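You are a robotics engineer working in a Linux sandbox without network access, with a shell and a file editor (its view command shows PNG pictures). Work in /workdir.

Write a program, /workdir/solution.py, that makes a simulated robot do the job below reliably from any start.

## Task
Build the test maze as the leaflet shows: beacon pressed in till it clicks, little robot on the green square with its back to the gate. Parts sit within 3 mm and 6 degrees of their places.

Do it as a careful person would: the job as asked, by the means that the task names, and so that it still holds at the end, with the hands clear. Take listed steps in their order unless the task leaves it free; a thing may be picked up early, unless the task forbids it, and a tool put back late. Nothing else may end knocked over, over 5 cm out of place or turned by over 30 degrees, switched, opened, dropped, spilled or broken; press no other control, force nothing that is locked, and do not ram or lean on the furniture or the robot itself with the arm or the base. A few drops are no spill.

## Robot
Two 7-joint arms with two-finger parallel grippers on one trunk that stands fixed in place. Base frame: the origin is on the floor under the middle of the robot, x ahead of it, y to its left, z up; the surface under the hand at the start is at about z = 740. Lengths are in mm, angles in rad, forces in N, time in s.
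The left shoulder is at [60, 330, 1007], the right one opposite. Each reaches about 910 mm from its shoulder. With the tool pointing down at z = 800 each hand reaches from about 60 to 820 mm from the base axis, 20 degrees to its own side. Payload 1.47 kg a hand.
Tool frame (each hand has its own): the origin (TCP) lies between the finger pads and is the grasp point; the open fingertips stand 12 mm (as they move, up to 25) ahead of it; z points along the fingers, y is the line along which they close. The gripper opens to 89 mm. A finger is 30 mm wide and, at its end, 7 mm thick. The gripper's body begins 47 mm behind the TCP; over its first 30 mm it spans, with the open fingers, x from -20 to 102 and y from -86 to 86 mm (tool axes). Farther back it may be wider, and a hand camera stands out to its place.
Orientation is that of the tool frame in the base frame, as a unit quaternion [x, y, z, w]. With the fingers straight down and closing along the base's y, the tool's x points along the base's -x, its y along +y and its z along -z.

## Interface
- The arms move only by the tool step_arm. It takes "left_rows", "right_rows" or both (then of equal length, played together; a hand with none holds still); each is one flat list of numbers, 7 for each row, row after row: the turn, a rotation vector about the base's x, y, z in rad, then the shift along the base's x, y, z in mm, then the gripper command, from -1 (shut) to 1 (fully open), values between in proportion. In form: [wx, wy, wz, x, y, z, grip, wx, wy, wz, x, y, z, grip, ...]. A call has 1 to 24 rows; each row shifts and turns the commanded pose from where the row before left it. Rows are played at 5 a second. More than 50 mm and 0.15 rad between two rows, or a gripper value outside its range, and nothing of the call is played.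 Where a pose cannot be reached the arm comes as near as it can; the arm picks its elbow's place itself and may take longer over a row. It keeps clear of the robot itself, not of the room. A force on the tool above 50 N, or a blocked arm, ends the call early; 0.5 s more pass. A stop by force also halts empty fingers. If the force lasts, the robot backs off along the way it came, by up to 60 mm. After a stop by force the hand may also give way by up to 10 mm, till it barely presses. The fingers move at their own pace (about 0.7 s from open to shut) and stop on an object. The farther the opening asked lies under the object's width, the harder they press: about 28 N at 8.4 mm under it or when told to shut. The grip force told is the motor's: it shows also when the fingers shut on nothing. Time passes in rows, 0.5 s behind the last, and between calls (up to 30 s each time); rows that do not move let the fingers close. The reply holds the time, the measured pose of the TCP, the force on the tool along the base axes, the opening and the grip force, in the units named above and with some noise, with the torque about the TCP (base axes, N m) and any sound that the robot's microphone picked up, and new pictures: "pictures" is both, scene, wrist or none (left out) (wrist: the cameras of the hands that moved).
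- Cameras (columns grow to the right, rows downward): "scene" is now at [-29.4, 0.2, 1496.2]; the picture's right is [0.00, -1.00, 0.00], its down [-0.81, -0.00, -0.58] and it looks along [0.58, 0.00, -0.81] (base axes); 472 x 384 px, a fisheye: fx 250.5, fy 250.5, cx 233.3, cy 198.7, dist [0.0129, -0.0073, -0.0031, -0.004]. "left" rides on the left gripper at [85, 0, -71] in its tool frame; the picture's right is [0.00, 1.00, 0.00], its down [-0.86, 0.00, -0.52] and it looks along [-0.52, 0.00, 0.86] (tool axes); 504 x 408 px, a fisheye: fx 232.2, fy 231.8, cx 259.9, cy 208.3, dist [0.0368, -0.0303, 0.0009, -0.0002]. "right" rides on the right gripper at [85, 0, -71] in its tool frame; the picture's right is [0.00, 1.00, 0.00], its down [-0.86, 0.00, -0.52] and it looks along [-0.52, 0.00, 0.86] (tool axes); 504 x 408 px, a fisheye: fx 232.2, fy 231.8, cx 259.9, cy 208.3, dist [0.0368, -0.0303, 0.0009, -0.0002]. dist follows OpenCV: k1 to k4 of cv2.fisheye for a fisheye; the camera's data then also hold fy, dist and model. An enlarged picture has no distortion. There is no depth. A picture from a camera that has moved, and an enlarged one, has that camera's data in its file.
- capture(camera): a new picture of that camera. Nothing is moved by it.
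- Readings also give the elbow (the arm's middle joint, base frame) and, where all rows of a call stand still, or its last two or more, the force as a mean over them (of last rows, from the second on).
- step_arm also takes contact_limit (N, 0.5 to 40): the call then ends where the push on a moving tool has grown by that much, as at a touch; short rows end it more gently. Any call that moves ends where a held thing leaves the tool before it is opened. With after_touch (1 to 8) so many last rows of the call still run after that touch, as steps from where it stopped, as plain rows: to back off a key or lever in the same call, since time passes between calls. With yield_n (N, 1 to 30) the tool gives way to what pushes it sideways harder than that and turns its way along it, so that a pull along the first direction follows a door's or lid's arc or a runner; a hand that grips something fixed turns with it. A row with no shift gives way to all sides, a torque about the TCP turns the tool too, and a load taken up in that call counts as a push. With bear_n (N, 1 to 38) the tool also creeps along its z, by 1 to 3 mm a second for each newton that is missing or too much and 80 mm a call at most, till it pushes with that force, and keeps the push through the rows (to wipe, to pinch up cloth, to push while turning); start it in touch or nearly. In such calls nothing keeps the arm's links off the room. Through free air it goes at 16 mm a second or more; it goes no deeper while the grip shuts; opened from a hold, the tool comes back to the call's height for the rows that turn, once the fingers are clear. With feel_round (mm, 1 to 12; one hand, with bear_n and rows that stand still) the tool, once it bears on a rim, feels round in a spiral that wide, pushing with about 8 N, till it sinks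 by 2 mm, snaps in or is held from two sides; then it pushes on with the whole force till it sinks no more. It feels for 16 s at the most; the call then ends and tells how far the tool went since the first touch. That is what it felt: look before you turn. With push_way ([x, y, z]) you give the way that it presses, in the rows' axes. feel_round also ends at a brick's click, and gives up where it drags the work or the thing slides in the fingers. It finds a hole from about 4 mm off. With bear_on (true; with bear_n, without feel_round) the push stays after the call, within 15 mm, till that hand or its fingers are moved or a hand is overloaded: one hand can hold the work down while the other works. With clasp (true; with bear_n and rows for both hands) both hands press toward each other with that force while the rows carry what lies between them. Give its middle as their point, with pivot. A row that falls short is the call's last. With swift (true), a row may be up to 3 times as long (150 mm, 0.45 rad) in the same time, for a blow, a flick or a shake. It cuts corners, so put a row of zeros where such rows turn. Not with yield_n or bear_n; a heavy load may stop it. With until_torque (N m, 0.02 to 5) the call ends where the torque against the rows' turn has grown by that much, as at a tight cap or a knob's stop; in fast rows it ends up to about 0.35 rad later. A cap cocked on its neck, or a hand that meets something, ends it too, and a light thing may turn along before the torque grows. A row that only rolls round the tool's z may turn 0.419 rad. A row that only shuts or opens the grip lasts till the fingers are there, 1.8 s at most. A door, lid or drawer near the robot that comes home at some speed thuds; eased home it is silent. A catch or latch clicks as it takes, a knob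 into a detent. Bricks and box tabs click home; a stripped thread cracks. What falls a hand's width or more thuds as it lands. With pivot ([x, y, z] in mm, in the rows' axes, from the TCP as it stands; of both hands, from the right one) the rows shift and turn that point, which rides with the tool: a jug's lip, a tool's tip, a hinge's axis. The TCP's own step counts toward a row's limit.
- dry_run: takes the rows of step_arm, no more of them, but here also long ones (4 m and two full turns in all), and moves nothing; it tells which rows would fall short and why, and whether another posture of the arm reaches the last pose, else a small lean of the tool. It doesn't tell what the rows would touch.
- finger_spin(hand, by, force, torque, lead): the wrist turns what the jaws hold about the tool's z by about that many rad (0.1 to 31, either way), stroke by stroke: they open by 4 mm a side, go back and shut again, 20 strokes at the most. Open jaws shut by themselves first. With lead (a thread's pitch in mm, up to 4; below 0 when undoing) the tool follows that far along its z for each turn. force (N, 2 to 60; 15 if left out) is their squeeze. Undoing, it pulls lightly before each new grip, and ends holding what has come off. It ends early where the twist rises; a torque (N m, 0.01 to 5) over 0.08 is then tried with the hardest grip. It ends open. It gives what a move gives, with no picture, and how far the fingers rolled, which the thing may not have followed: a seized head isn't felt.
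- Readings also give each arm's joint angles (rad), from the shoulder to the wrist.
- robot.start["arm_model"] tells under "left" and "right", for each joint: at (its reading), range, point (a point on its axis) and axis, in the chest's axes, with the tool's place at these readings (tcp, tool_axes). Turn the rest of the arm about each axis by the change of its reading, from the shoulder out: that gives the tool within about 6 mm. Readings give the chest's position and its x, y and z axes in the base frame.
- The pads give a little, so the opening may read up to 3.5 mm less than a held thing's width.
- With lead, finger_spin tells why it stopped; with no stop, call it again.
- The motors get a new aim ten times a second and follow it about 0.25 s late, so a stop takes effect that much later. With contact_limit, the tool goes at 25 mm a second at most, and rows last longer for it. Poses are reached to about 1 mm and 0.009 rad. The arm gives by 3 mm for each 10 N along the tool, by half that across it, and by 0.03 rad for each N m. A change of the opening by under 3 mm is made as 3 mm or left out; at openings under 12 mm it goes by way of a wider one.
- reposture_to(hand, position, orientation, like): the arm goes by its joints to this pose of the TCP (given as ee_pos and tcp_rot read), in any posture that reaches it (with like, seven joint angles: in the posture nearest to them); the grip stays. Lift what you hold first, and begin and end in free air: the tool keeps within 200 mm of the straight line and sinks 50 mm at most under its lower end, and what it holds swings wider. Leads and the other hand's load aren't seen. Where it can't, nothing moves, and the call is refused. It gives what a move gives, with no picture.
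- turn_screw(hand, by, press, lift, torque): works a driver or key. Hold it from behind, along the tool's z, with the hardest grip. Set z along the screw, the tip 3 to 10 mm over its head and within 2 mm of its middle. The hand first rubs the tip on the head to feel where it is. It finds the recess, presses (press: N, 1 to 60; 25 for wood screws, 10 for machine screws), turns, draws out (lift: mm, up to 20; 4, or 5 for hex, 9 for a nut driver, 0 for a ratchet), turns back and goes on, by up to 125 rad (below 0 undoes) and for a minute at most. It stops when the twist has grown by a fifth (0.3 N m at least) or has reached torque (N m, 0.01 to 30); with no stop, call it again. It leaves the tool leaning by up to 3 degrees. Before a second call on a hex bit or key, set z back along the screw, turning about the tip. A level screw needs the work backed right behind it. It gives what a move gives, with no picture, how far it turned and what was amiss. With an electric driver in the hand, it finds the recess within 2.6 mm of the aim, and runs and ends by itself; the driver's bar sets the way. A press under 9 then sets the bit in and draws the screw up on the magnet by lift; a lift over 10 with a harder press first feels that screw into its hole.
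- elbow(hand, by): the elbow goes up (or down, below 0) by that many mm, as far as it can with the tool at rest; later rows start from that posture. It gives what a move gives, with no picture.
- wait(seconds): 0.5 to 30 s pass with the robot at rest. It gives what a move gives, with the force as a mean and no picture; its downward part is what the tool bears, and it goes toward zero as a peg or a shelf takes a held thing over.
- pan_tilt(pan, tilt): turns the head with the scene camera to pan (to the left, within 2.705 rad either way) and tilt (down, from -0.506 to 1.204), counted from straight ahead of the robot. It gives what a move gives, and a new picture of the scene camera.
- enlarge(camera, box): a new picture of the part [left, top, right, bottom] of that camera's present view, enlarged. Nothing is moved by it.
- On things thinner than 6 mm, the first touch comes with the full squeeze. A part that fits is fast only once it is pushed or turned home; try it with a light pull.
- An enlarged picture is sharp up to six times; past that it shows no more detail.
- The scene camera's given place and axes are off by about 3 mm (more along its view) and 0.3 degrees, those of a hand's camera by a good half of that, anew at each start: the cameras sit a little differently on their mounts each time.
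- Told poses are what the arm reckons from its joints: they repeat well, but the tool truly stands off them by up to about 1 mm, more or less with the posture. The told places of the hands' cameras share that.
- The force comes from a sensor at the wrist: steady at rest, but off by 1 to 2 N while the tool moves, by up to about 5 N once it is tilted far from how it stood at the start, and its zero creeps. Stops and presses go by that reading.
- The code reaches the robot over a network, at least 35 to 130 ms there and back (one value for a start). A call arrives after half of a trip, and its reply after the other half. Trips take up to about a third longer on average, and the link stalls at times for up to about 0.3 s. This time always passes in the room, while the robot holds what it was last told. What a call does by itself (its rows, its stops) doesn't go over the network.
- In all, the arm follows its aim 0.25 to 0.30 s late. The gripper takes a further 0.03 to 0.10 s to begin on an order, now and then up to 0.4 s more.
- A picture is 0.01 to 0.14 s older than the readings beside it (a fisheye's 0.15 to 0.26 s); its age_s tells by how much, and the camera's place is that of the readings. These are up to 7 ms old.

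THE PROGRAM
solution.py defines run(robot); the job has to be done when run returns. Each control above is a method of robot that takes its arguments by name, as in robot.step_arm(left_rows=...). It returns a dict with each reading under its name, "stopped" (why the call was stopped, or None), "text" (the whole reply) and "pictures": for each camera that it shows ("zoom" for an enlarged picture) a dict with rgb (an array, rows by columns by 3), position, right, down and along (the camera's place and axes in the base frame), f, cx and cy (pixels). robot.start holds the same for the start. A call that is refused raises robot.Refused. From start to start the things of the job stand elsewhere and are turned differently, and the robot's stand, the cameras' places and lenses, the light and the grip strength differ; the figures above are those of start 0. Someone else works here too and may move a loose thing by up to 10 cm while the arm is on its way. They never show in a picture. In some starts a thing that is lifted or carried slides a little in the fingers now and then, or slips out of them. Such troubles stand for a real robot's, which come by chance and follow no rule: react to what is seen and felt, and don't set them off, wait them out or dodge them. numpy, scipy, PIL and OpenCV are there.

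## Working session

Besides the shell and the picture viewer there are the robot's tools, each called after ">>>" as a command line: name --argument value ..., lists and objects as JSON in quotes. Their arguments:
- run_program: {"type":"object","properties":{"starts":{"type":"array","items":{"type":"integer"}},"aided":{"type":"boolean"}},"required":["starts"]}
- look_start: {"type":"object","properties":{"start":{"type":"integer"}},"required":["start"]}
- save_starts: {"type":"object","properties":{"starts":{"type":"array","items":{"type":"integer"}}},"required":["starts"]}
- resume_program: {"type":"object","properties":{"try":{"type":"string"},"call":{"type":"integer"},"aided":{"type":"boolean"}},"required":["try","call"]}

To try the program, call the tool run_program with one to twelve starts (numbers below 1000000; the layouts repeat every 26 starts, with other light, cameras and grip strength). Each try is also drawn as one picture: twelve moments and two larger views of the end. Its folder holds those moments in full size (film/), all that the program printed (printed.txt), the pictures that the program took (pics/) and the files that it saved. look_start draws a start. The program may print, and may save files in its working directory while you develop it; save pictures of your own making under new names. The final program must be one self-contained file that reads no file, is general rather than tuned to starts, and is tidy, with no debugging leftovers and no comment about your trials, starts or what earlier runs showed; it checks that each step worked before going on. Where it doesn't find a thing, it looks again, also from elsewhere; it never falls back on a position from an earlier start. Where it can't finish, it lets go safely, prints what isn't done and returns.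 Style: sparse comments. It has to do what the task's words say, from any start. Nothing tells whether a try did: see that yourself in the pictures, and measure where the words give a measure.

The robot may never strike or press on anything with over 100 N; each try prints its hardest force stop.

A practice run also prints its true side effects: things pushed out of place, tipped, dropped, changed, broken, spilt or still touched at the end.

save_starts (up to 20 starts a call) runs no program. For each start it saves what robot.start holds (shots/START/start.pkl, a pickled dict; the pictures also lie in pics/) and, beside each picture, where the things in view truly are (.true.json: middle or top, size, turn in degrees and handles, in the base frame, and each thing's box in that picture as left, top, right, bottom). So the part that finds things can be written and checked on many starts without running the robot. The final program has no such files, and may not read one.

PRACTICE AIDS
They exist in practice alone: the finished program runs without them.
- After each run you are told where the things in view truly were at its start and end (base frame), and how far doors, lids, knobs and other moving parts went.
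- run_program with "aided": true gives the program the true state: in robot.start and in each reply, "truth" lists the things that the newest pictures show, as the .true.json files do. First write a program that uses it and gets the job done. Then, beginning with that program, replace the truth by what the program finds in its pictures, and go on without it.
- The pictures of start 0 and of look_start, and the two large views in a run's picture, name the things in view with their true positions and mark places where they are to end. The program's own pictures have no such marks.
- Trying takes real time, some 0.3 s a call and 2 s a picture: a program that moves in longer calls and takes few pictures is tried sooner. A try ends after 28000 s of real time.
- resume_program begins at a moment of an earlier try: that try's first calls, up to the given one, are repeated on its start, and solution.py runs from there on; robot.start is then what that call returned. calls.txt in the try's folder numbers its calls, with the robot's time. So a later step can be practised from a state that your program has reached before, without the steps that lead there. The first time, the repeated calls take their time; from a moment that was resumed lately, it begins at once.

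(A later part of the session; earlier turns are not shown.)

```bash
cd /workdir && cat src/40_arm.py src/45_scene.py
```

```text
# ---------------------------------------------------------------- the arm and the hand

UPPER, FORE, WRIST = np.array([52.5, 0, 293]), np.array([-77.5, 0, 342.5]), np.array([-76, 0, 246.8])
FULL_OPEN = 89.0


def spin(axis, angles):
    c, s = np.cos(angles), np.sin(angles)
    R = np.zeros(np.shape(angles) + (3, 3))
    i, j = (axis + 1) % 3, (axis + 2) % 3
    R[..., axis, axis], R[..., i, i], R[..., j, j], R[..., j, i], R[..., i, j] = 1, c, c, s, -s
    return R


def wrapped(angles):
    return (angles + np.pi) % (2 * np.pi) - np.pi


class Arm:
    """Kinematics of one arm. The left arm's roll joints count the other way round."""

    def __init__(self, hand, start):
        model = start['arm_model'][hand]
        self.side = 1 if hand == 'left' else -1
        self.signs = np.array([-self.side, 1] * 3 + [-self.side])
        self.shoulder = np.array(model['point'][0]) + start['chest position']
        self.low, self.high = np.array(model['range']).T

    def chain(self, joints):
        """The tool's pose, and each joint's axis and a point on it."""
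        q = joints * self.signs
        R, p = np.eye(3), np.broadcast_to(self.shoulder, q.shape[:-1] + (3,))
        axes, points = [], []
        for i, link in enumerate((None, None, UPPER, FORE, None, WRIST, None)):
            axis = 1 if i % 2 else 2
            R = R @ spin(axis, q[..., i])
            axes.append(R[..., axis] * self.signs[i])
            points.append(p)
            if link is not None:
                p = p + R @ link
        return frame(p, R @ spin(2, np.pi)), np.stack(axes, -2), np.stack(points, -2)

    def tool(self, joints):
        return self.chain(joints)[0]

    def margin(self, joints):
        """How far a posture is from the joints' limits, from stretched and from folded."""
        limits = np.minimum(joints - self.low, self.high - joints).min(-1)
        return np.minimum(limits, np.minimum(joints[..., 3] - 0.42, 2.95 - joints[..., 3]))

    def postures(self, tools):
        """The best posture for each tool pose and its cost, which is infinite out of reach."""
        q7 = np.linspace(-2.85, 2.85, 77)
        R6 = tools[:, None, :3, :3] @ spin(2, -np.pi - q7)
        reach = tools[:, None, :3, 3] - R6 @ WRIST - self.shoulder
        length, pivot = norm(reach), R6[..., 1]
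        cosine = (length ** 2 - UPPER @ UPPER - FORE @ FORE) / (2 * norm(UPPER) * norm(FORE))
        q4 = np.arccos(np.clip(cosine, -1, 1)) + np.arctan2(UPPER[0], UPPER[2]) - np.arctan2(FORE[0], FORE[2])
        local = spin(1, -q4) @ UPPER + FORE
        flat = reach - (reach * pivot).sum(-1, keepdims=True) * pivot
        share = local[..., 2] / norm(flat)
        possible = (abs(cosine) < 1) & (abs(share) < 1)
        rest = np.sqrt(np.maximum(1 - share ** 2, 0))
        options, costs = [], []
        for swing in (-1, 1):
            forearm = unit(flat) * share[..., None] + swing * rest[..., None] * np.cross(pivot, unit(flat))
            across = unit((reach - local[..., 2:] * forearm) * np.sign(local[..., :1]))
            R4 = np.stack([across, np.cross(forearm, across), forearm], -1)
            R3, wrist = R4 @ spin(1, -q4), np.swapaxes(R4, -1, -2) @ R6
            q5 = np.arctan2(-wrist[..., 0, 1], wrist[..., 1, 1])
            q6 = np.arctan2(-wrist[..., 2, 0], wrist[..., 2, 2])
            elbow = R3 @ UPPER
            for flip in (-1, 1):
                q = np.stack([np.arctan2(flip * R3[..., 1, 2], flip * R3[..., 0, 2]),
                              flip * np.arccos(np.clip(R3[..., 2, 2], -1, 1)),
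                              np.arctan2(flip * R3[..., 2, 1], -flip * R3[..., 2, 0]),
                              q4, q5, q6, np.broadcast_to(q7, q4.shape)], -1) * self.signs
                margin = self.margin(q)
                cost = (0.12 * q[..., 0] ** 2 + 0.25 * q[..., 2] ** 2 + 0.12 * q[..., 4] ** 2 + 0.03 * q[..., 6] ** 2
                        + 3 * ramp(margin, 0.55, 0.15) ** 2 + 0.8 * ramp(q6, 0.35, -0.3)
                        + 2 * ramp(elbow[..., 2], 150, -100))
                options.append(q)
                costs.append(np.where(possible & (margin > 0.15) & (elbow[..., 2] > -50), cost, np.inf))
        options, costs = np.concatenate(options, 1), np.concatenate(costs, 1)
        best, rows = costs.argmin(1), np.arange(len(tools))
        return options[rows, best], costs[rows, best]

    def follow(self, joints, tools, steps=8):
        """Where the joints go when the tool moves straight to other poses; and whether it gets there."""
        start = self.tool(joints)
        shift, spin_by = difference(tools, start)
        fine = np.ones(len(joints), bool)
        for share in np.r_[np.arange(1, steps + 1) / steps, 1, 1]:
            aim = frame(start[:, :3, 3] + share * shift, rotation(share * spin_by) @ start[:, :3, :3])
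            tool, axes, points = self.chain(joints)
            J = np.concatenate([np.cross(axes, tool[:, None, :3, 3] - points) / 300, axes], -1)
            offset, twist = difference(aim, tool)
            error = np.concatenate([offset / 300, twist], -1)[..., None]
            change = (J @ np.linalg.solve(np.swapaxes(J, 1, 2) @ J + 1e-4 * np.eye(6), error))[..., 0]
            joints = joints + np.clip(change, -0.3, 0.3)
            fine &= self.margin(joints) > 0.1
        return joints, fine & (norm(difference(tools, self.tool(joints))[0]) < 0.5)

    def spheres(self, joints):
        """Centres and radii of spheres that cover the arm from the elbow to the flange."""
        tool, _, points = self.chain(joints)
        elbow, wrist = points[..., 3, :], points[..., 4, :]
        flange = [tool[..., :3, 3] - back * tool[..., :3, 2] for back in (185, 225, 260)]
        centres = [elbow + share * (wrist - elbow) for share in (0, 0.25, 0.5, 0.75, 1)] + flange
        centres.append((wrist + flange[-1]) / 2)
        return np.stack(centres, -2), np.array([75, 90, 80, 75, 70, 48, 50, 52, 60])


def fingertip(width):
    """How far the fingertips stand ahead of the grasp point."""
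    return np.sqrt(55 ** 2 - (width / 2 - 9) ** 2) - 30.04


PAD_LENGTH, PAD_HALF = 38.0, 15.5
HAND_BODY = [(span(23), span(52), (-85, -46)), (span(32), span(52), (-125, -85)), (span(38), span(48), (-170, -125)),
             ((-58, -33), span(18), (-126, -84)), ((72, 103), span(23), (-102, -60)), ((30, 80), span(16), (-130, -84))]


def hand_boxes(width, gap=0.0):
    """Boxes that cover the hand while each finger goes from a width out by a gap; the first two are the pads."""
    near, far = width / 2, min(width / 2 + gap, FULL_OPEN / 2)
    front, back = fingertip(2 * near), fingertip(2 * far)
    finger = [(span(PAD_HALF), (near, far + 7), (back - PAD_LENGTH, front)),
              (span(9), (near + 7, far + 13.5), (back - 42, front - 7.5)),
              (span(15.5), (near + 2, far + 20), (back - 58, front - 38)),
              (span(7.5), (near + 12, far + 33), (back - 75, front - 50)),
              (span(7.5), (near + 25, max(far + 42, 62)), (back - 100, front - 64))]
    return boxes_of(*[(x, np.multiply(ys, s), z) for x, ys, z in finger for s in (-1, 1)], *HAND_BODY)


class Hand:
    """The parts of the hand that hide things from its camera."""
    kind = 'hand'

    def __init__(self, pose, width):
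        self.pose, self.shape = pose, self
        self.boxes, self.halves = (part[:11] for part in hand_boxes(width))
        self.middle = pose[:3, 3]

    @property
    def solids(self):
        extents = self.boxes[:, :3, 3, None] + self.halves[..., None] * (-1, 1)
        return [block(*extent, PLAIN) for extent in extents]


# ---------------------------------------------------------------- what stands on the table

WALL_RESTS = [np.eye(4), turn(X, 90), turn(X, 180), turn(Y, 90)]
RESTS = {'post': [np.eye(4), turn(Y, 90), turn(Y, 180)], 'wall': WALL_RESTS, 'gate': WALL_RESTS[:2] + WALL_RESTS[3:],
         'beacon': [np.eye(4), turn(Y, 90)],
         'robot': [np.eye(4), turn(X, 107), turn(X, -107), turn(Y, -90), turn(Y, 113)]}
SHOWN_BY = {GREY: ('post', 'wall'), RED: ('post', 'wall'), GREEN: ('gate',), YELLOW: ('beacon',), BLUE: ('robot',)}


def balance(view):
    """Gains that make the table neutral; they are applied to the view."""
    pixels = np.log(view.image[(view.valid > 0.5) & (view.known.max(2) == 0)][::20] + 0.01)
    tints = pixels - pixels[:, 1:2]
    tint = np.median(tints, 0)
    for spread in (0.1, 0.06, 0.04):
        tint = np.median(tints[norm(tints - tint) <= max(spread, norm(tints - tint).min())], 0)
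    gains = np.exp(-tint).astype(np.float32)
    view.image *= gains
    return gains


def locate(kind, views, poses, spread, others=()):
    """The best of these poses of a large thing, refined; None if it doesn't fit."""
    shape, places = SHAPES[kind], apply(poses, SHAPES[kind].middle[None])[:, 0]
    matcher = Matcher(views, places.mean(0), shape.radius + norm(np.ptp(places, axis=0)) / 2, 3.5)
    starts = distinct(matcher.choose(shape, 200, poses[len(poses) // 2]).best(poses)[:100], 5, 4)
    middle = apply(starts[0], shape.middle[None])[0]
    matcher = Matcher(views, middle, shape.radius + 30, 1.5).choose(shape, 400, starts[0], others)
    pose = matcher.best(np.array([matcher.climb(shape, start, (4, 4, 0, 0, 0, 2), 6) for start in starts]))[0]
    pose, _ = refine(shape, pose, views, others, pose, spread, reach=2.5)
    score, most = matcher.rate(pose[None])
    return Thing(kind, pose) if score[0] > 0.35 * most[0] else None


def right_way_up(pose, views):
    """The gate's pose, turned over if need be: its tongues are square at the top and chamfered at the foot."""
    poses = np.array([pose, pose @ frame(HEIGHT * Z) @ turn(X, 180)])
    corners = apply(poses, combinations((-36.3, 36.3), (-2, 0, 2), (33.2, 33.8)))
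    green = np.mean([colour_maps(sample(view.image, view.project(corners)))[..., GREEN] for view in views], (0, 2))
    return poses[(green + 0.3 * poses[:, 2, 2] + (0.08, 0)).argmax()]


def lowest(kind, pose):
    return apply(pose, SHAPES[kind].corners)[..., 2].min(-1)


class Scene:
    """The fixtures and the parts, as last seen."""

    def __init__(self, board):
        self.board, self.fixtures, self.parts = board, [board], []
        self.table = board.pose[2, 3] - SLAB
        self.limits = np.array([(250, 950), (-650, 650)])

    def loose(self, kind=None):
        return [part for part in self.parts if part.goal is None and kind in (None, part.kind)]

    def placed(self, kind=None):
        return [part for part in self.parts if part.goal is not None and kind in (None, part.kind)]

    def lacking(self):
        return [kind for kind, count in PARTS.items() if sum(part.kind == kind for part in self.parts) < count]

    def on_board(self, part):
        return (abs(apply(inverse(self.board.pose), part.middle[None])[0, :2]) < (1.5 * PITCH + 8, 2 * PITCH + 8)).all()

    def move_board(self, pose):
        self.board.pose = pose
        for part in self.placed():
            part.pose = pose @ part.goal

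    def things(self, *but):
        return [thing for thing in self.fixtures + self.parts if thing not in but]

    def find_fixtures(self, views):
        x, y, _ = self.board.pose[:3, 3]
        for view in views:
            view.known[:] = 0
            view.mark([self.board] + view.hand)
        grid = combinations(np.arange(150, 300, 5) + x, np.arange(-252, 253, 7) + y, [self.table + 5], range(-8, 9, 2))
        poses = frame(grid[:, :3]) @ turn(Z, grid[:, 3]) @ turn(Y, 30)
        found = [locate('leaflet', views, poses, (3, 3, 0.3, 0.05, 0.3, 2), self.fixtures)]
        for kind in ('wall holder', 'post holder'):
            grid = combinations(np.arange(-80, 81, 10) + x, np.arange(-420, 421, 7) + y, [self.table], range(-20, 21, 5))
            found.append(locate(kind, views, frame(grid[:, :3]) @ turn(Z, grid[:, 3]), (3, 3, 0.1, 0.03, 0.03, 2)))
            for view in views:
                view.mark(filter(None, found), 3)
        self.fixtures = list({thing.kind: thing for thing in self.fixtures + found if thing}.values())

    def find_edges(self, view):
        """Notes how far the table reaches to either side."""
        colours = colour_maps(blur(view.image, 2))
        plain = (colours.max(2) < 0.3) & (view.valid > 0.5)
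        columns = np.flatnonzero(plain.sum(0) > 0.15 * len(plain))
        ends = view.on_level([(columns[-1], 0), (columns[0], 0)], self.table)[:, 1]
        self.limits[1] = ends + (10, -10)

    def support(self, points):
        """The height of what lies under each point."""
        heights = np.full(len(points), self.table)
        for thing in self.fixtures:
            if thing.kind != 'leaflet':
                box, half = thing.pose @ thing.shape.boxes[0], thing.shape.halves[0]
                over = (abs(apply(inverse(box), points)[:, :2]) < half[:2]).all(1)
                heights[over] = box[2, 3] + half[2]
        return heights

    def gap_under(self, kind, poses):
        """How far each pose is above the table, the board or a holder."""
        corners = apply(poses, SHAPES[kind].corners)
        return (corners[..., 2] - self.support(corners.reshape(-1, 3)).reshape(corners.shape[:-1])).min(-1)

    def guesses(self, kind, colour, view, uv, count, tumbled):
        """Poses of a part that put a spot of this colour on a pixel: at rest, or lying anyhow."""
        shape, rests = SHAPES[kind], np.array(RESTS[kind])
        odds = np.r_[4, 4, np.ones(len(rests) - 2)] if kind != 'robot' else np.r_[6, np.ones(len(rests) - 1)]
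        poses = turn(Z, RNG.uniform(0, 360, count)) @ rests[RNG.choice(len(rests), count, p=odds / odds.sum())]
        raised = RNG.choice([0, 6, SLAB], count, p=[0.4, 0.2, 0.4]).astype(float)
        if tumbled:
            poses = frame(R=Rotation.from_quat(RNG.standard_normal((count, 4))).as_matrix())
            raised += RNG.uniform(-HEIGHT, HEIGHT, count).clip(0) * (raised == SLAB)
        spots = shape.spots[shape.spots[:, 7] == colour]
        spots = spots[RNG.choice(len(spots), count, p=spots[:, 6] / spots[:, 6].sum())]
        offsets, normals = ((poses[:, :3, :3] @ spots[:, k:k + 3, None])[..., 0] for k in (0, 3))
        ray, heights = view.rays(uv), offsets[:, 2] - lowest(kind, poses)
        poses[:, :3, 3] = view.eye + ray * ((self.table + raised + heights - view.eye[2]) / ray[2])[:, None] - offsets
        under = self.support(apply(poses, shape.middle[None])[:, 0]) - self.table
        return poses[(normals @ ray < 0.2) & np.where(under > 0, raised >= under - 2, raised <= 6 * tumbled)]

    def fit(self, kind, pose, views, spread, others):
        """A part fitted from a rough pose, with its score and the share of the most that it could score."""
        shape, part = SHAPES[kind], Thing(kind, pose)
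        radius = shape.radius + 3 * spread[0]
        matcher = Matcher(views, part.middle, radius, 0.9)
        patches = [patch for patch in (view.patch(part.middle, radius, 0.2) for view in views) if patch]
        if not matcher.layers:
            return part
        eye = min(patches, key=lambda patch: patch.grain(part.middle)).eye

        def rated(start, play):
            pose, share = refine(shape, start, patches, others, start, play)
            score, most = matcher.choose(shape, 250, pose, others).rate(pose[None])
            return (score[0] / most[0] + share) / 2, score[0], pose

        climbed = matcher.choose(shape, 120, pose, others).climb(shape, pose, spread, 6, 200)
        best = max((rated(start, (2, 2, 2, 3, 3, 5)) for start in (pose, climbed)), key=lambda fit: fit[0])
        level = self.grounded(kind, self.upright(kind, best[2]), eye)
        if level is not None:
            climbed = matcher.choose(shape, 120, level, others).climb(shape, level, (1.5, 1.5, 0, 0, 0, 3), 4, 120)
            resting = max((rated(start, (2, 2, 0.4, 0.1, 0.1, 5)) for start in (level, climbed)), key=lambda fit: fit[0])
            propped = part_clearance(kind, shifted(resting[2], 5 * Z)[None], others)[0] < 1.5
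            if resting[0] > best[0] - (0.04 if propped else 0.2):
                best = resting
        part.quality, part.score, pose = best
        grounded = self.grounded(kind, pose, eye)
        part.pose = pose if grounded is None or abs(grounded - pose)[2, 3] < 1 else grounded
        if part_clearance(kind, part.pose[None], others)[0] > 3:
            afloat, tipping = self.gap_under(kind, part.pose) > 3, level is None and kind != 'robot'
            part.quality *= 0.5 if afloat else 0.7 if tipping else 1.0
        if kind == 'beacon':
            part.pose = min(twins(kind, part.pose), key=lambda twin: twin[2, 0])
        if kind == 'gate':
            part.pose = right_way_up(part.pose, patches)
        return part

    @staticmethod
    def upright(kind, pose):
        """The pose turned level, if that changes it little."""
        ups = [Z, unit(pose[2, :3] * (1, 1, 0))] if kind == 'beacon' else [Z, -Z, X, -X, Y, -Y]
        up = pose[:3, :3] @ max(ups, key=lambda u: pose[2, :3] @ u)
        if up[2] < np.cos(np.radians(25)):
            return None
        return nudged(pose, np.r_[0, 0, 0, unit(np.cross(up, Z)) * np.arccos(min(up[2], 1))],
                      apply(pose, SHAPES[kind].middle[None])[0])

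    def grounded(self, kind, pose, eye):
        """The pose moved along the line of sight until it touches the ground, if the eye could mistake the two."""
        if pose is None:
            return None
        sight = eye - apply(pose, SHAPES[kind].middle[None])[0]
        shift = -self.gap_under(kind, pose) * sight / max(sight[2], 1)
        return shifted(pose, shift) if norm(shift) < 1.5 + 0.035 * norm(sight) else None

    def explain(self, colour, view, uv, views):
        """The part that best accounts for a colour at a pixel, if any does."""
        point = view.on_level(uv, self.table + 25)
        matcher, parts = Matcher(views, point, 95, 1.6), []
        for tumbled in (False, True):
            trials = []
            for kind in SHOWN_BY[colour]:
                if tumbled and kind not in self.lacking():
                    continue
                shape, spread = SHAPES[kind], (3, 3, 3, 10, 10, 10) if tumbled else (3, 3, 2, 4, 4, 8)
                guesses = self.guesses(kind, colour, view, uv, 30000 if tumbled else 8000, tumbled)
                poses = matcher.choose(shape, 110).best(guesses)[:400]
                poses = poses[part_clearance(kind, poses, self.things()) > -7]
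                for _ in range(6 if tumbled else 3):
                    if len(poses):
                        pose = matcher.climb(shape, poses[0], spread, 5, 120)
                        trials.append((matcher.rate(pose[None])[0][0], kind, pose))
                        moves = norm(apply(poses, shape.middle[None])[:, 0] - apply(poses[0], shape.middle[None]))
                        poses = poses[(moves > 8) | (poses[:, :3, 2] @ poses[0, :3, 2] < 0.8)]
            trials = sorted(trials, key=lambda trial: -trial[0])
            parts += [self.fit(kind, pose, views, (1.5, 1.5, 2, 4, 4, 4), self.things())
                      for score, kind, pose in trials[:3 + 2 * tumbled] if score > max(50, 0.7 * trials[0][0])]
            parts = [part for part in parts if part.quality > (0.5 if colour == GREY else 0.28)
                     and part.score > 120 and self.plausible(part)]
            best = max(parts, key=lambda part: part.score * part.quality, default=None)
            if (best and best.quality > 0.65) or not trials or trials[0][0] < 120:
                break
        return best

    def plausible(self, part):
        """Whether a part is over the table and isn't inside something else."""
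        place = part.middle[:2]
        body = (part.pose @ part.shape.boxes[:1])[None]
        return (((self.limits[:, 0] < place) & (place < self.limits[:, 1])).all()
                and lowest(part.kind, part.pose) > self.table - 5
                and clearance(body, part.shape.halves[0], self.things(part))[0] > -5)

    def discover(self, views, held=(), within=None):
        """Adds parts for the colours that no known thing accounts for."""
        for view in views:
            view.known[:] = 0
            view.mark(self.things() + view.hand + list(held), 2.5)
        found, tried = [], []
        for colours, least in (((BLUE, YELLOW, GREEN), 0.45), ((RED,), 0.6), ((RED,), 0.22), ((GREY,), 0.6)):
            for view in views:
                for colour, uv in self.peaks(view, colours, least):
                    point = view.on_level(uv, self.table + 25)
                    known = view.known[int(uv[1]), int(uv[0]), colour]
                    if known or (within and not within(point)) or any(norm(point - p) < 14 and c == colour and v is view for c, v, p in tried):
                        continue
                    tried.append((colour, view, point))
                    part = self.explain(colour, view, uv, views)
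                    if part:
                        self.parts.append(part)
                        found.append(part)
                        for other in views:
                            other.mark([part], 2.5)
        return found

    def visible(self, thing, view, others):
        """The share of a thing's near side that a view shows."""
        spots = thing.shape.spots[::max(1, len(thing.shape.spots) // 300)]
        spots = spots[((apply(inverse(thing.pose), view.eye[None]) - spots[:, :3]) * spots[:, 3:6]).sum(1) > 0]
        points = apply(thing.pose, spots[:, :3])
        own = ~blocked(spots[:, :3], apply(inverse(thing.pose), view.eye[None])[0], thing.shape.planes, -0.02)
        return in_sight(thing.shape, thing.pose, spots[own, :3], view, others).mean() if view.shows(points).any() else 0.0

    def follow_fixtures(self, view, held):
        """Puts the fixtures where a close view has them."""
        for thing in self.fixtures:
            others = self.things(thing) + list(held)
            if thing.kind != 'leaflet' and self.visible(thing, view, others) > 0.12:
                matcher = Matcher([view], thing.middle, thing.shape.radius, 1.0).choose(thing.shape, 300, thing.pose, others)
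                pose = matcher.climb(thing.shape, thing.pose, (2, 2, 0, 0, 0, 0), 4, 100)
                pose, share = refine(thing.shape, pose, [view], others, thing.pose, (1, 1, 0.01, 0.01, 0.01, 0.1))
                if share > 0.5:
                    thing.pose = pose
        self.move_board(self.board.pose)

    def follow_board(self, views, held=(), search=2.5):
        """Where some views from one place have the board; None if it doesn't show well."""
        board, others = self.board, self.parts + list(held)
        matcher = Matcher(views, board.middle, board.shape.radius, 1.0).choose(board.shape, 400, board.pose, others)
        steps = np.linspace(-2 * search, 2 * search, 13)
        pose = matcher.best(shifted(board.pose, combinations(steps, steps, [0])))[0]
        pose = matcher.climb(board.shape, pose, (search / 3, search / 3, search, 0, 0, 0.2), 5, 120,
                             sight_axes(board.middle - views[0].eye, Y))
        fits = [refine(board.shape, start, views, others, start, (3, 3, 3, 0.3, 0.3, 0.4)) for start in (board.pose, pose)]
        pose, share = max(fits, key=lambda fit: fit[1])
        log('  board', (pose - board.pose)[:3, 3], np.degrees(difference(pose, board.pose)[1]), '%.2f %.2f' % (fits[0][1], fits[1][1]))
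        return pose if share > 0.45 else None

    def seated(self, part, goal, views):
        """Whether some views show a part in its place."""
        place, others, shape = self.board.pose @ goal, self.things(part), part.shape
        matcher = Matcher(views, apply(place, shape.middle[None])[0], shape.radius + 15, 0.5)
        pose = matcher.choose(shape, 250, place, others, tint=0.2).climb(shape, place, (0.7, 0.7, 2, 1, 1, 1))
        fits = [refine(shape, start, views, others, place, (1, 1, 1, 1.5, 1.5, 2), reach=1.0) for start in (place, pose)]
        pose, share = fits[int(fits[1][1] > fits[0][1] + 0.05)]
        off, turned = misfit(part.kind, pose, place)
        log(' placed', part.kind, (pose - place)[:3, 3], '%.1f %.1f' % (off, turned), '%.2f %.2f' % (fits[0][1], fits[1][1]))
        return share > 0.45 and off < 2.5 and turned < 4.5

    def update(self, view, point, radius, held=()):
        """Brings the loose parts round a point up to date from a close view: refitted, gone or newly seen."""
        def within(place):
            return norm((place - point)[:2]) < radius + 25 and unit(view.eye - place)[2] > 0.3

        self.follow_fixtures(view, held)
        seen, doubtful = [], []
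        for part in self.loose():
            others = self.things(part) + list(held)
            share = self.visible(part, view, others)
            if share > 0.35 and within(part.middle):
                view.known[:] = 0
                view.mark(others + view.hand, 1.0)
                again = self.fit(part.kind, part.pose, [view], (2.5, 2.5, 1, 2, 2, 4), others)
                if again.quality > 0.4:
                    part.pose, part.quality = again.pose, again.quality
                    seen.append(part)
                if again.quality < 0.65:
                    doubtful.append((part, again.quality > 0.4 or share < 0.6))
        self.parts = [part for part in self.parts if part not in dict(doubtful)]
        found = self.discover([view], held, within)
        for part, credible in doubtful:
            heirs = [new for new in found if norm(new.middle - part.middle) < 20]
            for heir in heirs:
                heir.misses = part.misses
                if part in seen and heir.kind == part.kind and heir.quality < part.quality:
                    heir.pose, heir.quality = part.pose, part.quality
            if credible and not heirs:
                self.parts.append(part)

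    def peaks(self, view, colours, least):
        """Pixels in the middle of unexplained patches of these colours, the strongest first."""
        centre = view.on_level(view.size / 2, self.table)
        coarse = view.patch(centre, 3000, 1.3)
        evidence, found = np.maximum(coarse.evidence(), 0), []
        grain = coarse.grain(centre)
        for colour in colours:
            strength = blur(evidence[..., colour], 3.2 / grain) * (evidence[..., colour] > 0.5)
            for v, u in np.argwhere((strength > least) & (strength >= grown(strength, int(10 / grain)))):
                uv = (np.array([u, v]) - coarse.centre) * view.focal / coarse.focal + view.centre
                x, y, _ = view.on_level(uv, self.table + 15)
                if self.limits[0, 0] < x < self.limits[0, 1] and self.limits[1, 0] < y < self.limits[1, 1]:
                    found.append((strength[v, u], colour, np.clip(uv, 0, view.size - 1)))
        return [peak[1:] for peak in sorted(found, key=lambda peak: -peak[0])]
```

```bash
cd /workdir && cat src/50_rig.py src/60_plan.py
```

```text
# ---------------------------------------------------------------- the robot

def camera_pose(picture):
    axes = np.array([picture['right'], picture['down'], picture['along']], float).T
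    return frame(picture['position'], Rotation.from_matrix(axes).as_matrix())


def finger_outline(width):
    """The edges of the open fingers that the hand's camera sees against the background."""
    tip, half = fingertip(width), width / 2 + 0.45
    extents = [(span(15), (s * half, s * (half + 7.3)), (tip - PAD_LENGTH, tip)) for s in (-1, 1)]
    shape = Shape([block(*extent, DARK) for extent in extents], extents, spacing=1.0)
    x, y, z = shape.edges[:, 0], abs(shape.edges[:, 1]) - half, shape.edges[:, 2] - tip
    inner = (y < 0.1) & (((x < -14.9) & (abs(z + 18) < 15)) | ((z > -0.1) & (abs(x) < 11)))
    shape.edges = shape.edges[inner | ((y > 7.2) & (x > 14.9) & (abs(z + 8) < 5))]
    return shape


class Rig:
    """The robot's latest readings, its cameras and its plain motions."""

    def __init__(self, robot):
        self.robot, self.now = robot, dict(robot.start)
        self.arms = {hand: Arm(hand, robot.start) for hand in HANDS}
        self.lenses = dict(robot.start['pictures'])
        self.mounts = {hand: inverse(self.tool(hand)) @ camera_pose(self.lenses[hand]) for hand in HANDS}
        self.gains = {camera: np.ones(3, np.float32) for camera in self.lenses}
        self.openings = {hand: self.width(hand) for hand in HANDS}
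        self.aims = {hand: self.tool(hand) for hand in HANDS}
        self.clicks = 0

    def call(self, control, **arguments):
        reply = getattr(self.robot, control)(**arguments)
        self.now.update(reply)
        self.clicks += any(sound in str(reply.get('heard')) for sound in ('snap', 'click'))
        return reply

    def tool(self, hand):
        return frame(self.now[hand + '_ee_pos'], Rotation.from_quat(self.now[hand + '_tcp_rot']).as_matrix())

    def joints(self, hand):
        return np.array(self.now[hand + '_joint angles'], float)

    def width(self, hand):
        return float(self.now[hand + '_width'])

    def force(self, hand):
        return np.array(self.now[hand + '_wrist_force'], float)

    def aim_head(self, pan, tilt):
        self.lenses['scene'] = self.call('pan_tilt', pan=pan, tilt=tilt)['pictures']['scene']

    def camera(self, name):
        return self.tool(name) @ self.mounts[name] if name in HANDS else camera_pose(self.lenses[name])

    def look(self, camera, points):
        """An enlarged picture that holds as many of the points as the camera can see."""
        lens = self.lenses[camera]
        rays = unit(apply(inverse(self.camera(camera)), points))
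        middle = unit(rays.mean(0))
        aside = rays - np.outer(rays @ middle, middle)
        rays = middle + unit(aside) * np.tan(np.minimum(np.arccos((rays @ middle).clip(-1, 1)), 0.7))[:, None]
        p = np.clip(rays[:, :2] / np.maximum(rays[:, 2:], 0.01), (-1.8, -1.1), (1.8, 1.1))
        angle = np.arctan(norm(p))
        uv = unit(p) * (angle * np.polyval([*lens['dist'][::-1], 1], angle ** 2) * lens['f'])[:, None]
        uv += (lens['cx'], lens['cy'])
        size = np.array(lens['rgb'].shape[1::-1])
        low = np.clip(uv.min(0) - 3, 0, size - 40)
        high = np.clip(uv.max(0) + 3, low + 40, size)
        picture = self.call('enlarge', camera=camera, box=[int(v) for v in (*low, *high)])['pictures']['zoom']
        view = View(picture['rgb'] * (self.gains[camera] / np.float32(255)),
                    self.camera(camera), picture['f'], (picture['cx'], picture['cy']))
        view.hand = [Hand(self.tool(camera), self.width(camera))] if camera in HANDS else []
        return view

    def calibrate(self, hand):
        """Finds where a hand's camera truly sits, from the open fingers. Says whether they showed well."""
        tool, shape = self.tool(hand), finger_outline(self.width(hand))
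        views = [self.look(hand, apply(tool, s.points + 5 * unit(s.points - s.points.mean(0)))) for s in shape.solids]
        for view in views:
            view.image, view.hand = np.sqrt(view.image), []
        matcher = Matcher(views, tool[:3, 3], 200, 0.5).choose(shape, 200, tool)
        camera = self.camera(hand)
        tries = np.array([matcher.climb(shape, tool, (2, 2, 4, 0, 0, 0), 7, 400, camera[:3, :3]) for _ in range(3)])
        seen, share = refine(shape, tries[matcher.rate(tries)[0].argmax()], views, [], tool,
                             (2, 2, 4, 0.17, 0.17, 0.17), camera[:3, :3], camera[:3, 3], reach=1.0)
        if share > 0.75:
            self.mounts[hand] = inverse(seen) @ camera
        return share > 0.75

    def rows(self, hand, moves):
        grip = np.clip(2 * self.openings[hand] / FULL_OPEN - 1, -1, 1)
        return {hand + '_rows': np.c_[moves, np.full(len(moves), grip)].ravel().tolist()}

    def play(self, hand, moves, **options):
        """Plays rows of turn and shift, and keeps track of the commanded pose. Gives why it was stopped, if it was."""
        # Rows count in tenths of a millimetre.
        moves = np.c_[moves[:, :3], np.diff(np.cumsum(moves[:, 3:], 0).round(1), axis=0, prepend=0)]
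        for some in np.split(moves, range(24, len(moves), 24)):
            stopped = self.call('step_arm', **self.rows(hand, some), **options)['stopped']
            aim, tool = self.aims[hand], self.tool(hand)
            for move in some:
                aim = nudged(aim, np.roll(move, 3), aim[:3, 3])
            lost = stopped or 'bear_n' in options or apart(aim, tool) > (45 if 'contact_limit' in options else 4)
            self.aims[hand] = tool if lost else aim
            if lost:
                return stopped
        return None

    def rest(self, hand, rows=1, **options):
        return self.play(hand, np.zeros((rows, 6)), **options)

    def glide(self, hand, *poses, pace=40.0, **options):
        """Moves straight from pose to pose, by at most `pace` mm a row, with a short rest at each."""
        moves = []
        for start, end in zip((self.aims[hand], *poses), poses):
            move = np.hstack(difference(end, start)[::-1])
            count = int(max(1, np.ceil(norm(move[3:]) / pace), np.ceil(norm(move[:3]) / np.clip(pace / 150, 0.04, 0.12))))
            moves += [move / count] * count + [np.zeros(6)]
        return self.play(hand, np.array(moves), **options)

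    def shift(self, hand, vector, **options):
        return self.glide(hand, shifted(self.aims[hand], vector), **options)

    def ease(self, hand):
        """Takes off what push is left after a touch."""
        if apart(self.aims[hand], self.tool(hand)) > 1.5:
            self.glide(hand, self.tool(hand), pace=4)

    def can_trace(self, hand, poses):
        moves = np.hstack(difference(poses[1:], poses[:-1])[::-1])
        return 'every row is in reach' in self.robot.dry_run(**self.rows(hand, moves))['text']

    def trace(self, hand, poses, pace):
        """Moves a hand through poses, easing in and out."""
        poses = np.vstack([self.aims[hand][None], poses[1:]])
        shifts, twists = difference(poses[1:], poses[:-1])
        marks = np.r_[0, np.cumsum(np.maximum(norm(shifts) / pace, norm(twists) / 0.11) + 1e-6)]
        paces = np.r_[0.3, 0.7, np.ones(int(marks[-1])), 0.7, 0.3]
        places = np.interp(np.r_[0, np.cumsum(paces)] / paces.sum() * marks[-1], marks, np.arange(len(marks)))
        legs = np.minimum(places.astype(int), len(shifts) - 1)
        shares = (places - legs)[:, None]
        poses = frame(poses[legs, :3, 3] + shares * shifts[legs], rotation(shares * twists[legs]) @ poses[legs, :3, :3])
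        poses = np.vstack([poses, poses[-1:]])
        return self.play(hand, np.hstack(difference(poses[1:], poses[:-1])[::-1]))

    def grip(self, hand, opening):
        self.openings[hand] = min(opening, FULL_OPEN)
        self.rest(hand, 3)

    def open(self, hand):
        if self.width(hand) < FULL_OPEN - 1.5:
            self.grip(hand, FULL_OPEN)

    def reposture(self, hand, joints):
        pose = self.arms[hand].tool(joints)
        stopped = self.call('reposture_to', hand=hand, position=pose[:3, 3].tolist(), like=joints.tolist(),
                            orientation=Rotation.from_matrix(pose[:3, :3]).as_quat().tolist())['stopped']
        self.aims[hand] = self.tool(hand) if stopped else pose
        return stopped
# ---------------------------------------------------------------- choosing grasps and places

# Where the pads can take a part: a frame whose y is the closing line, the width, the half sizes, a cost,
# and the angle by which the part swings round as the fingers shut.
Face = collections.namedtuple('Face', 'frame width halves cost swing', defaults=(0, 0))
WALL_FACES = [Face(frame((0, 0, 18)), 10, (33, 18)), Face(frame((0, 0, 18)) @ turn(X, 90), 36, (33, 5), 0.3),
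              Face(frame((0, 0, 19)) @ turn(Z, 90), 74, (2, 16), 0.8)]
WALL_FACES += [Face(frame((0, 0, 18)), 10, (8, 18), abs(a) / 10, a) for a in (-50, -35, -20, 20, 35, 50)]
FACES = {
    'post': [Face(frame((0, 0, 18)) @ turn(Z, a), 16, (8, 18)) for a in (0, 90)]
    + [Face(frame((0, 0, 13)) @ turn(X, 90), 46, (3.5, 3.5), 1.5)],
    'wall': WALL_FACES,
    'gate': WALL_FACES,
    'beacon': [Face(frame((0, 0, 23.5)) @ turn(Z, a), 24, (1, 23)) for a in range(0, 180, 30)]
    + [Face(frame((0, 0, 26.2)) @ turn(X, 90), 72, (2, 2), 3)],
    'robot': [Face(frame((-6.7, 0, 37)), 24, (14, 14)), Face(frame((-6.7, 0, 31)) @ turn(Z, 90), 30, (11, 20), 0.2)],
}
LYING = {'post': [turn(Y, 90)], 'wall': [turn(X, 90), turn(X, -90)], 'gate': [turn(X, 90), turn(X, -90)],
         'beacon': [turn(Y, 90)], 'robot': []}
STANDING = {kind: [np.eye(4)] * (kind != 'beacon') for kind in PARTS}
TRUNK = Thing('trunk', np.eye(4), plain_shape(((-200, 110), span(200), (0, 1560)), PLAIN, 500))
GOOD_MOVE, EXTRA_MOVE, CLEAR_HEIGHT = 7.0, 3.0, 105.0
# How far each finger may stand off a part, what that costs, and the least room that it must leave.
OPEN_GAPS = ((8, 0, 1), (5, 0.4, 1), (3, 1.5, 1))
WIDE_GAPS = ((36, 0, 1),)
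RELEASE_GAPS = ((5, 0, 1), (3, 0.3, 1), (1.3, 0.8, 0))


class Batch:
    """Arrays of equal length that are filtered together."""

    def __init__(self, **arrays):
        self.__dict__.update(arrays)

    def __getitem__(self, index):
        return Batch(**{name: array[index] for name, array in vars(self).items()})

    def __len__(self):
        return len(self.cost)

    def feasible(self):
        return self[np.isfinite(self.cost)]

    def thinned(self, count):
        """A sample that favours the cheap ones."""
        return self[np.argsort(self.cost - 3 * np.log(RNG.random(len(self))) * RNG.random(len(self)))[:count]]

    def best_of(self, groups):
        order = np.argsort(self.cost)
        return self[order[np.sort(np.unique(groups[order], return_index=True)[1])]]

    @staticmethod
    def joined(batches):
        return Batch(**{name: np.concatenate([getattr(b, name) for b in batches]) for name in vars(batches[0])})


def unless(fine, cost):
    return np.where(fine, cost, np.inf)


def way_up(tools):
    """The steepest direction in the plane of the pads."""
    return unit(Z - tools[..., 2:3, 1] * tools[..., :3, 1])


def face_grasps(kind, pose, index):
    """Tool poses that take a part by one pair of faces, with a cost for how weakly they hold it."""
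    local, width, halves, penalty, _ = FACES[kind][index]
    face = pose @ local
    grid = combinations(*(np.linspace(-h, h, max(2, round(h / 1.3) + 1)) for h in halves))
    heights = (2, 3.5, 5.5, 8, 11, 14, 18, 22, 26, 30, 35, 40, 46)
    batches = []
    for sign, tilt in itertools.product((1, -1), range(-50, 76, 5)):
        up = way_up(face)
        across = np.cross(up, sign * face[:3, 1])
        R = np.array([across, sign * face[:3, 1], -up]).T @ spin(1, np.radians(tilt))
        points = grid @ face[:3, [0, 2]].T
        low = ((apply(pose, SHAPES[kind].corners) - face[:3, 3]) @ up).min() + 15 * abs(R[:, 0] @ up)
        reach = np.ceil((abs(points @ across).max() + 8) / 4) * 4
        tips = combinations(np.arange(-reach, reach + 1, 4), heights) @ [across, up] + low * up
        x, z = ((points @ R[:, k]) - (tips @ R[:, k])[:, None] for k in (0, 2))
        depth = np.minimum(15 - abs(x), np.minimum(-z, 34 + z))
        keep = depth.max(1) > 3.5
        tips, depth = tips[keep], depth[keep]
        shares = (depth > 0) / (depth > 0).sum(1, keepdims=True)
        middles = shares @ points
        spread = np.sqrt(np.maximum(shares @ (points ** 2).sum(1) - (middles ** 2).sum(1), 0))
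        cost = (penalty + 1.5 * ramp(depth.max(1), 13, 3) ** 2 + 2 * ramp(spread, 9, 2) ** 2 + 0.04 * norm(middles)
                + 0.5 * (tilt / 60) ** 2 + 3 * face[2, 1] ** 2)
        batches.append(Batch(tool=frame(face[:3, 3] + tips - fingertip(width) * R[:, 2], R), cost=cost,
                             width=np.full(len(cost), width), family=np.full(len(cost), 1000 * index + 200 * sign + tilt)))
    return Batch.joined(batches)


class Trouble(Exception):
    """A step didn't work; the job goes on from what can be seen."""


class Move:
    """One hand takes a part with a grasp (the tool's pose in the part's frame) and sets it down at a target."""

    def __init__(self, kind, hand, pick, target, cost):
        self.kind, self.hand, self.target, self.cost, self.goal = kind, hand, target, cost, None
        self.grasp, self.width, self.swing = pick.grasp, pick.width, pick.swing

    def tool_at(self, pose):
        return pose @ turn(Z, self.swing) @ self.grasp


class Planner:
    def __init__(self, arms, scene, parked):
        self.arms, self.scene = arms, scene
        self.idle, self.taken = {}, []
        for hand, other in zip(HANDS, HANDS[::-1]):
            centres, radii = arms[other].spheres(parked[other])
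            extents = [[span(0.8 * r, c) for c in centre] for centre, r in zip(centres, radii)]
            extents.append([span(h, c) for c, h in zip(arms[other].tool(parked[other])[:3, 3] + 70 * Z, (95, 105, 95))])
            self.idle[hand] = Thing('arm', np.eye(4), Shape([block(*extents[0], PLAIN)], extents, 100))

    def arm_clearance(self, hand, joints, others):
        centres, radii = self.arms[hand].spheres(joints)
        gaps = np.minimum(distance(centres, others + [TRUNK, self.idle[hand]]), centres[..., 2] - self.scene.table)
        return (gaps - radii).min(-1)

    def reach(self, hand, tools, others, lift=CLEAR_HEIGHT):
        """A posture for each tool pose from which the hand can rise, and its cost."""
        if not len(tools):
            return np.zeros((0, 7)), np.zeros(0)
        joints, cost = self.arms[hand].postures(tools)
        gaps = self.arm_clearance(hand, joints, others)
        cost = unless(gaps > 5, 0.6 * cost + 2 * ramp(gaps, 35, 5) ** 2)
        fine = np.isfinite(cost)
        if lift and fine.any():
            cost[fine] += unless(self.arms[hand].follow(joints[fine], shifted(tools[fine], lift * way_up(tools[fine])), 3)[1], 0)
        return joints, cost

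    def table_cost(self, tools, width):
        boxes, halves = hand_boxes(width)
        gaps = bottoms(tools[:, None] @ boxes, halves) - self.scene.table
        pads, body = gaps[:, :4].min(1), gaps[:, 4:].min(1)
        return unless((pads > 1) & (body > 3), 0.3 * ramp(pads, 5, 1) + 2 * ramp(body, 12, 3) ** 2)

    def room(self, tools, width, others, gaps):
        """For each tool pose the best gap to leave beside the part, and the cost of the room there and above."""
        best, cost, todo = np.zeros(len(tools)), np.full(len(tools), np.inf), np.arange(len(tools))
        for gap, penalty, least in gaps:
            todo = todo[cost[todo] > penalty]
            boxes, halves = hand_boxes(width, gap)
            free = clearance(tools[todo, None] @ boxes, halves, others, 8.0, 110 * way_up(tools[todo]))
            trial = unless(free > least, penalty + 5 * ramp(free, 8, 0) ** 2)
            better = trial < cost[todo]
            best[todo[better]], cost[todo[better]] = gap, trial[better]
            todo = todo[free > gaps[-1][0] - gap - 1]
        return best, cost

    def picks(self, part, others, askew=False):
        """The grasps that can take a part where it is, each with its cost for either hand. Square ones if there are any."""
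        kind, batches = part.kind, []
        askew_too = askew and abs(part.pose[2, 2]) > 0.95
        usable = [(i, face) for i, face in enumerate(FACES[kind])
                  if abs((part.pose @ face.frame)[2, 1]) < 0.75 and (askew_too or not face.swing)]
        for index, face in usable:
            pose, width = part.pose @ turn(Z, face.swing), face.width
            batch = face_grasps(kind, pose, index)
            batch.cost += self.table_cost(batch.tool, width)
            batch = batch.feasible().thinned(8000 // len(usable))
            boxes, halves = hand_boxes(width + 3)
            palm = boxes_of((span(16), span(width / 2), (-60, fingertip(width) - 42)))
            body = Thing(kind, nearest_twin(kind, pose, pose @ face.frame))
            fits = clearance(batch.tool[:, None] @ np.vstack([boxes, palm[0]]), np.vstack([halves, palm[1]]), [body], 2.0)
            batch = batch[(fits > 1) & (not face.swing or part_clearance(kind, shifted(pose, 4 * Z)[None], others)[0] > 2)]
            batch.cost += self.room(batch.tool, width, others, WIDE_GAPS if face.swing else OPEN_GAPS)[1]
            batch.grasp, batch.swing = inverse(pose) @ batch.tool, np.full(len(batch), face.swing)
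            batches.append(batch.feasible())
        picks = Batch.joined(batches)
        picks.cost += 2.5 * ramp(-picks.tool[:, 2, 0], 0.2, 0.75)
        for missed in part.misses:
            picks.cost += 3 * (norm(difference(picks.tool, missed)[1]) < 0.4) if len(picks) else 0
        picks.cost += 4 * (part_clearance(part.kind, shifted(part.pose, 6 * Z)[None], others, sweep=80 * Z) < -2.5)
        cells = np.c_[picks.family, np.round(picks.tool[:, :3, 3] / 25)]
        _, leaders, cell = np.unique(cells, axis=0, return_index=True, return_inverse=True)
        picks.ease = np.stack([self.reach(hand, picks.tool[leaders], others)[1][cell.ravel()] for hand in HANDS], 1)
        picks = picks[np.isfinite(picks.ease).any(1)]
        return picks if len(picks) or askew else self.picks(part, others, True)

    def moves(self, kind, picks, targets, others, final):
        """The best move to each target that has one, cheapest first."""
        i, t = np.nonzero(targets[:, 2, :3] @ picks.grasp[:, :3, 2].T < -0.22)[::-1]
        pairs = Batch(pick=i, target=t, cost=picks.cost[i] + picks.ease[i].min(1)).thinned(60000)
        tools, widths = targets[pairs.target] @ picks.grasp[pairs.pick], picks.width[pairs.pick]
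        pairs.cost += 0.5 * (np.arccos(-tools[:, 2, 2].clip(-1, 1)) / 1.05) ** 2 + 3 * tools[:, 2, 1] ** 2
        if final:
            pairs.cost += unless(widths < 31, 2 * ramp(tools[:, 2, 0], 0.3, 0.9))
        for width in np.unique(widths):
            pairs.cost[widths == width] += self.table_cost(tools[widths == width], width)
        pairs = pairs.feasible().thinned(5000)
        tools, widths = targets[pairs.target] @ picks.grasp[pairs.pick], picks.width[pairs.pick]
        for width in np.unique(widths):
            pairs.cost[widths == width] += self.room(tools[widths == width], width, others, RELEASE_GAPS)[1]
        pairs = pairs.feasible()
        pairs = pairs.best_of(picks.family[pairs.pick] * len(targets) + pairs.target)[:1200]
        options = []
        for k in range(len(HANDS)):
            option = pairs[np.isfinite(picks.ease[pairs.pick, k])]
            option.cost += self.reach(HANDS[k], picks.tool[option.pick], others)[1] - picks.ease[option.pick].min(1)
            option.cost += self.reach(HANDS[k], targets[option.target] @ picks.grasp[option.pick], others)[1]
            option.hand = np.full(len(option), k)
            options.append(option.feasible())
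        best = Batch.joined(options)
        best = best.best_of(best.target)
        return [Move(kind, HANDS[k], picks[i], targets[t], cost)
                for k, i, t, cost in zip(best.hand, best.pick, best.target, best.cost)]

    def spots(self, kind, rests, others):
        """Resting poses in open places on the table."""
        grid = combinations(np.arange(350, 720, 25), np.arange(-450, 451, 25), [self.scene.table + 8])
        free = distance(grid, others)
        cost = unless(free > 48, 3 * ramp(free, 120, 48) ** 2 + norm((grid[:, :2] - (420, 0)) * (1, 0.6)) / 200)
        for spot in self.taken:
            cost[norm(grid - spot) < 90] = np.inf
        chosen = []
        while np.isfinite(cost).any() and len(chosen) < 6:
            chosen.append(grid[cost.argmin()])
            cost[norm(grid - chosen[-1]) < 130] = np.inf
        poses = [frame(spot) @ turn(Z, yaw) @ rest @ frame(-SHAPES[kind].middle)
                 for spot in chosen for rest in rests for yaw in np.arange(0, 360, 30) + RNG.uniform(0, 30)]
        return np.array([shifted(pose, (self.scene.table - lowest(kind, pose)) * Z) for pose in poses]).reshape(-1, 4, 4)

    def set_asides(self, kind, picks, others, rests):
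        return self.moves(kind, picks, self.spots(kind, rests, others), others, False)

    def unloading(self, load, pose, others):
        """A move that sets a held part down in the open: at rest if it can, else as it hangs."""
        picks = Batch(grasp=load.grasp[None], width=np.array([load.width]), family=np.zeros(1, int), cost=np.zeros(1),
                      swing=np.zeros(1), ease=unless(np.array([HANDS]) == load.hand, 0))
        for rests in (STANDING[load.kind] + LYING[load.kind], [frame(R=pose[:3, :3])]):
            for move in self.set_asides(load.kind, picks, others, rests):
                return move
        raise Trouble(f'there is no place for the {load.kind}')

    def route(self, part, place, others, stops=2):
        """The cheapest series of moves found that brings a part to its place, and its cost."""
        kind, picks = part.kind, self.picks(part, others)
        targets = twins(kind, place)[::15 if kind == 'beacon' else 1]
        best = self.moves(kind, picks, targets, others, True)[:1]
        cost = best[0].cost if best else np.inf
        for rests, further in ((STANDING, 0), (LYING, 0), (LYING, 1))[:3 if stops > 1 else stops]:
            if cost < GOOD_MOVE or (further and cost < 3 * GOOD_MOVE):
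                break
            found = 0
            for move in self.set_asides(kind, picks, others, rests[kind])[:12]:
                if move.cost + EXTRA_MOVE + 1 > cost or found > 1:
                    break
                rest, rest_cost = self.route(Thing(kind, move.target), place, others, further)
                found += bool(rest)
                if move.cost + EXTRA_MOVE + rest_cost < cost:
                    best, cost = [move] + rest, move.cost + EXTRA_MOVE + rest_cost
        return best, cost

    def clear_level(self, loaded):
        """The height to keep above: a load goes just over the tallest part, an empty hand where it sees well."""
        tops = [apply(thing.pose, thing.shape.corners)[:, 2].max() for thing in self.scene.parts + [self.scene.board]]
        return max(max(tops) + 20, self.scene.table + CLEAR_HEIGHT * (not loaded))

    def hover(self, hand, tool, width, load=None):
        """The posture above a tool pose, with the hand and its load clear of all that is low."""
        boxes, halves = hand_boxes(width)
        low = bottoms(tool @ boxes, halves).min()
        if load:
            low = min(low, lowest(load.kind, tool @ inverse(load.grasp)))
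        up, arm = way_up(tool), self.arms[hand]
        above = shifted(tool, up * max(20, self.clear_level(load) - low) / up[2])
        joints, cost = arm.postures(np.array([tool, above]))
        followed, fine = arm.follow(joints[:1], above[None])
        if not np.isfinite(cost[0]) or not (fine[0] or np.isfinite(cost[1])):
            raise Trouble('a pose is out of reach')
        return followed[0] if fine[0] else joints[1]

    def tracks(self, hand, start, end, final, body, others):
        """Low, short series of tool poses from one posture toward another, after which the hand can go on to `final`."""
        arm, shares = self.arms[hand], np.linspace(0, 1, 24)[:, None]
        curved = arm.tool(start + shares * (end - start))
        shift, twist = difference(curved[-1], curved[0])
        line = curved[0, :3, 3] + shares * shift
        for tools in (frame(line, rotation(shares * twist) @ curved[0, :3, :3]), frame(line, curved[:, :3, :3]), curved):
            low = bottoms(tools[:, None] @ body[0], body[1]).min(1)
            tools[:, 2, 3] += np.linspace(low[0], low[-1], len(low)) - low
            joints, fine = [start], clearance(tools[:, None] @ body[0], body[1], others + [TRUNK, self.idle[hand]]).min() > 6
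            for tool in [*tools[1:], final] if fine else []:
                (posture,), (reached,) = arm.follow(joints[-1][None], tool[None], 3)
                joints.append(posture)
                fine &= reached
            if fine and self.arm_clearance(hand, np.array(joints), others).min() > 3:
                yield tools

    def passable(self, hand, starts, ends, body, others):
        """The room round the arm and a body in the tool's frame along straight joint motions; the tool's track."""
        shares = np.linspace(0, 1, 25)[:, None]
        joints = starts[:, None] * (1 - shares) + ends[:, None] * shares
        tools = self.arms[hand].tool(joints)
        boxes = tools.reshape(-1, 1, 4, 4) @ body[0]
        gaps = np.minimum(clearance(boxes, body[1], others + [TRUNK, self.idle[hand]], 20.0),
                          bottoms(boxes, body[1]).min(1) - self.scene.table - 60).reshape(len(starts), -1)
        gaps = np.minimum(gaps, self.arm_clearance(hand, joints, others))
        return gaps, tools[..., :3, 3]

    def path(self, hand, start, end, body, others, direct=True):
        """Postures to pass through on the way from one to another."""
        arm = self.arms[hand]
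        vias = (start + end) / 2 + RNG.standard_normal((400, 7)) * RNG.uniform(0.05, 0.7, (400, 1))
        vias = vias[np.argsort(norm(vias - start) + norm(vias - end))]
        vias = np.vstack([(start + end) / 2, vias[arm.margin(vias) > 0.2]])[0 if direct else 1:]
        for some in np.split(vias, [1, 20, 80, 200]):
            legs = [self.passable(hand, np.tile(q, (len(some), 1)), some, body, others) for q in (start, end)]
            fine = np.ones(len(some), bool)
            for gaps, points in legs:
                fine &= (gaps >= np.minimum(18, gaps[:, :1] - 1 + 0.1 * norm(points - points[:, :1]))).all(1)
            if fine.any():
                via = some[fine.argmax()]
                stops = [start, end] if np.allclose(via, (start + end) / 2) else [start, via, end]
                return [q for a, b in zip(stops, stops[1:]) for q in self.pieces(arm, a, b)]
        raise Trouble('the arm has no free way')

    def pieces(self, arm, start, end):
        """A joint motion cut up so that the tool keeps near a straight line in each piece."""
        shares = np.linspace(0, 1, 13)[:, None]
        points = arm.tool(start + shares * (end - start))[:, :3, 3]
        off = points - (points[0] + shares * (points[-1] - points[0]))
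        if norm(off).max() < 130 and points[:, 2].min() > points[[0, -1], 2].min() - 30:
            return [end]
        return self.pieces(arm, start, (start + end) / 2) + self.pieces(arm, (start + end) / 2, end)
```

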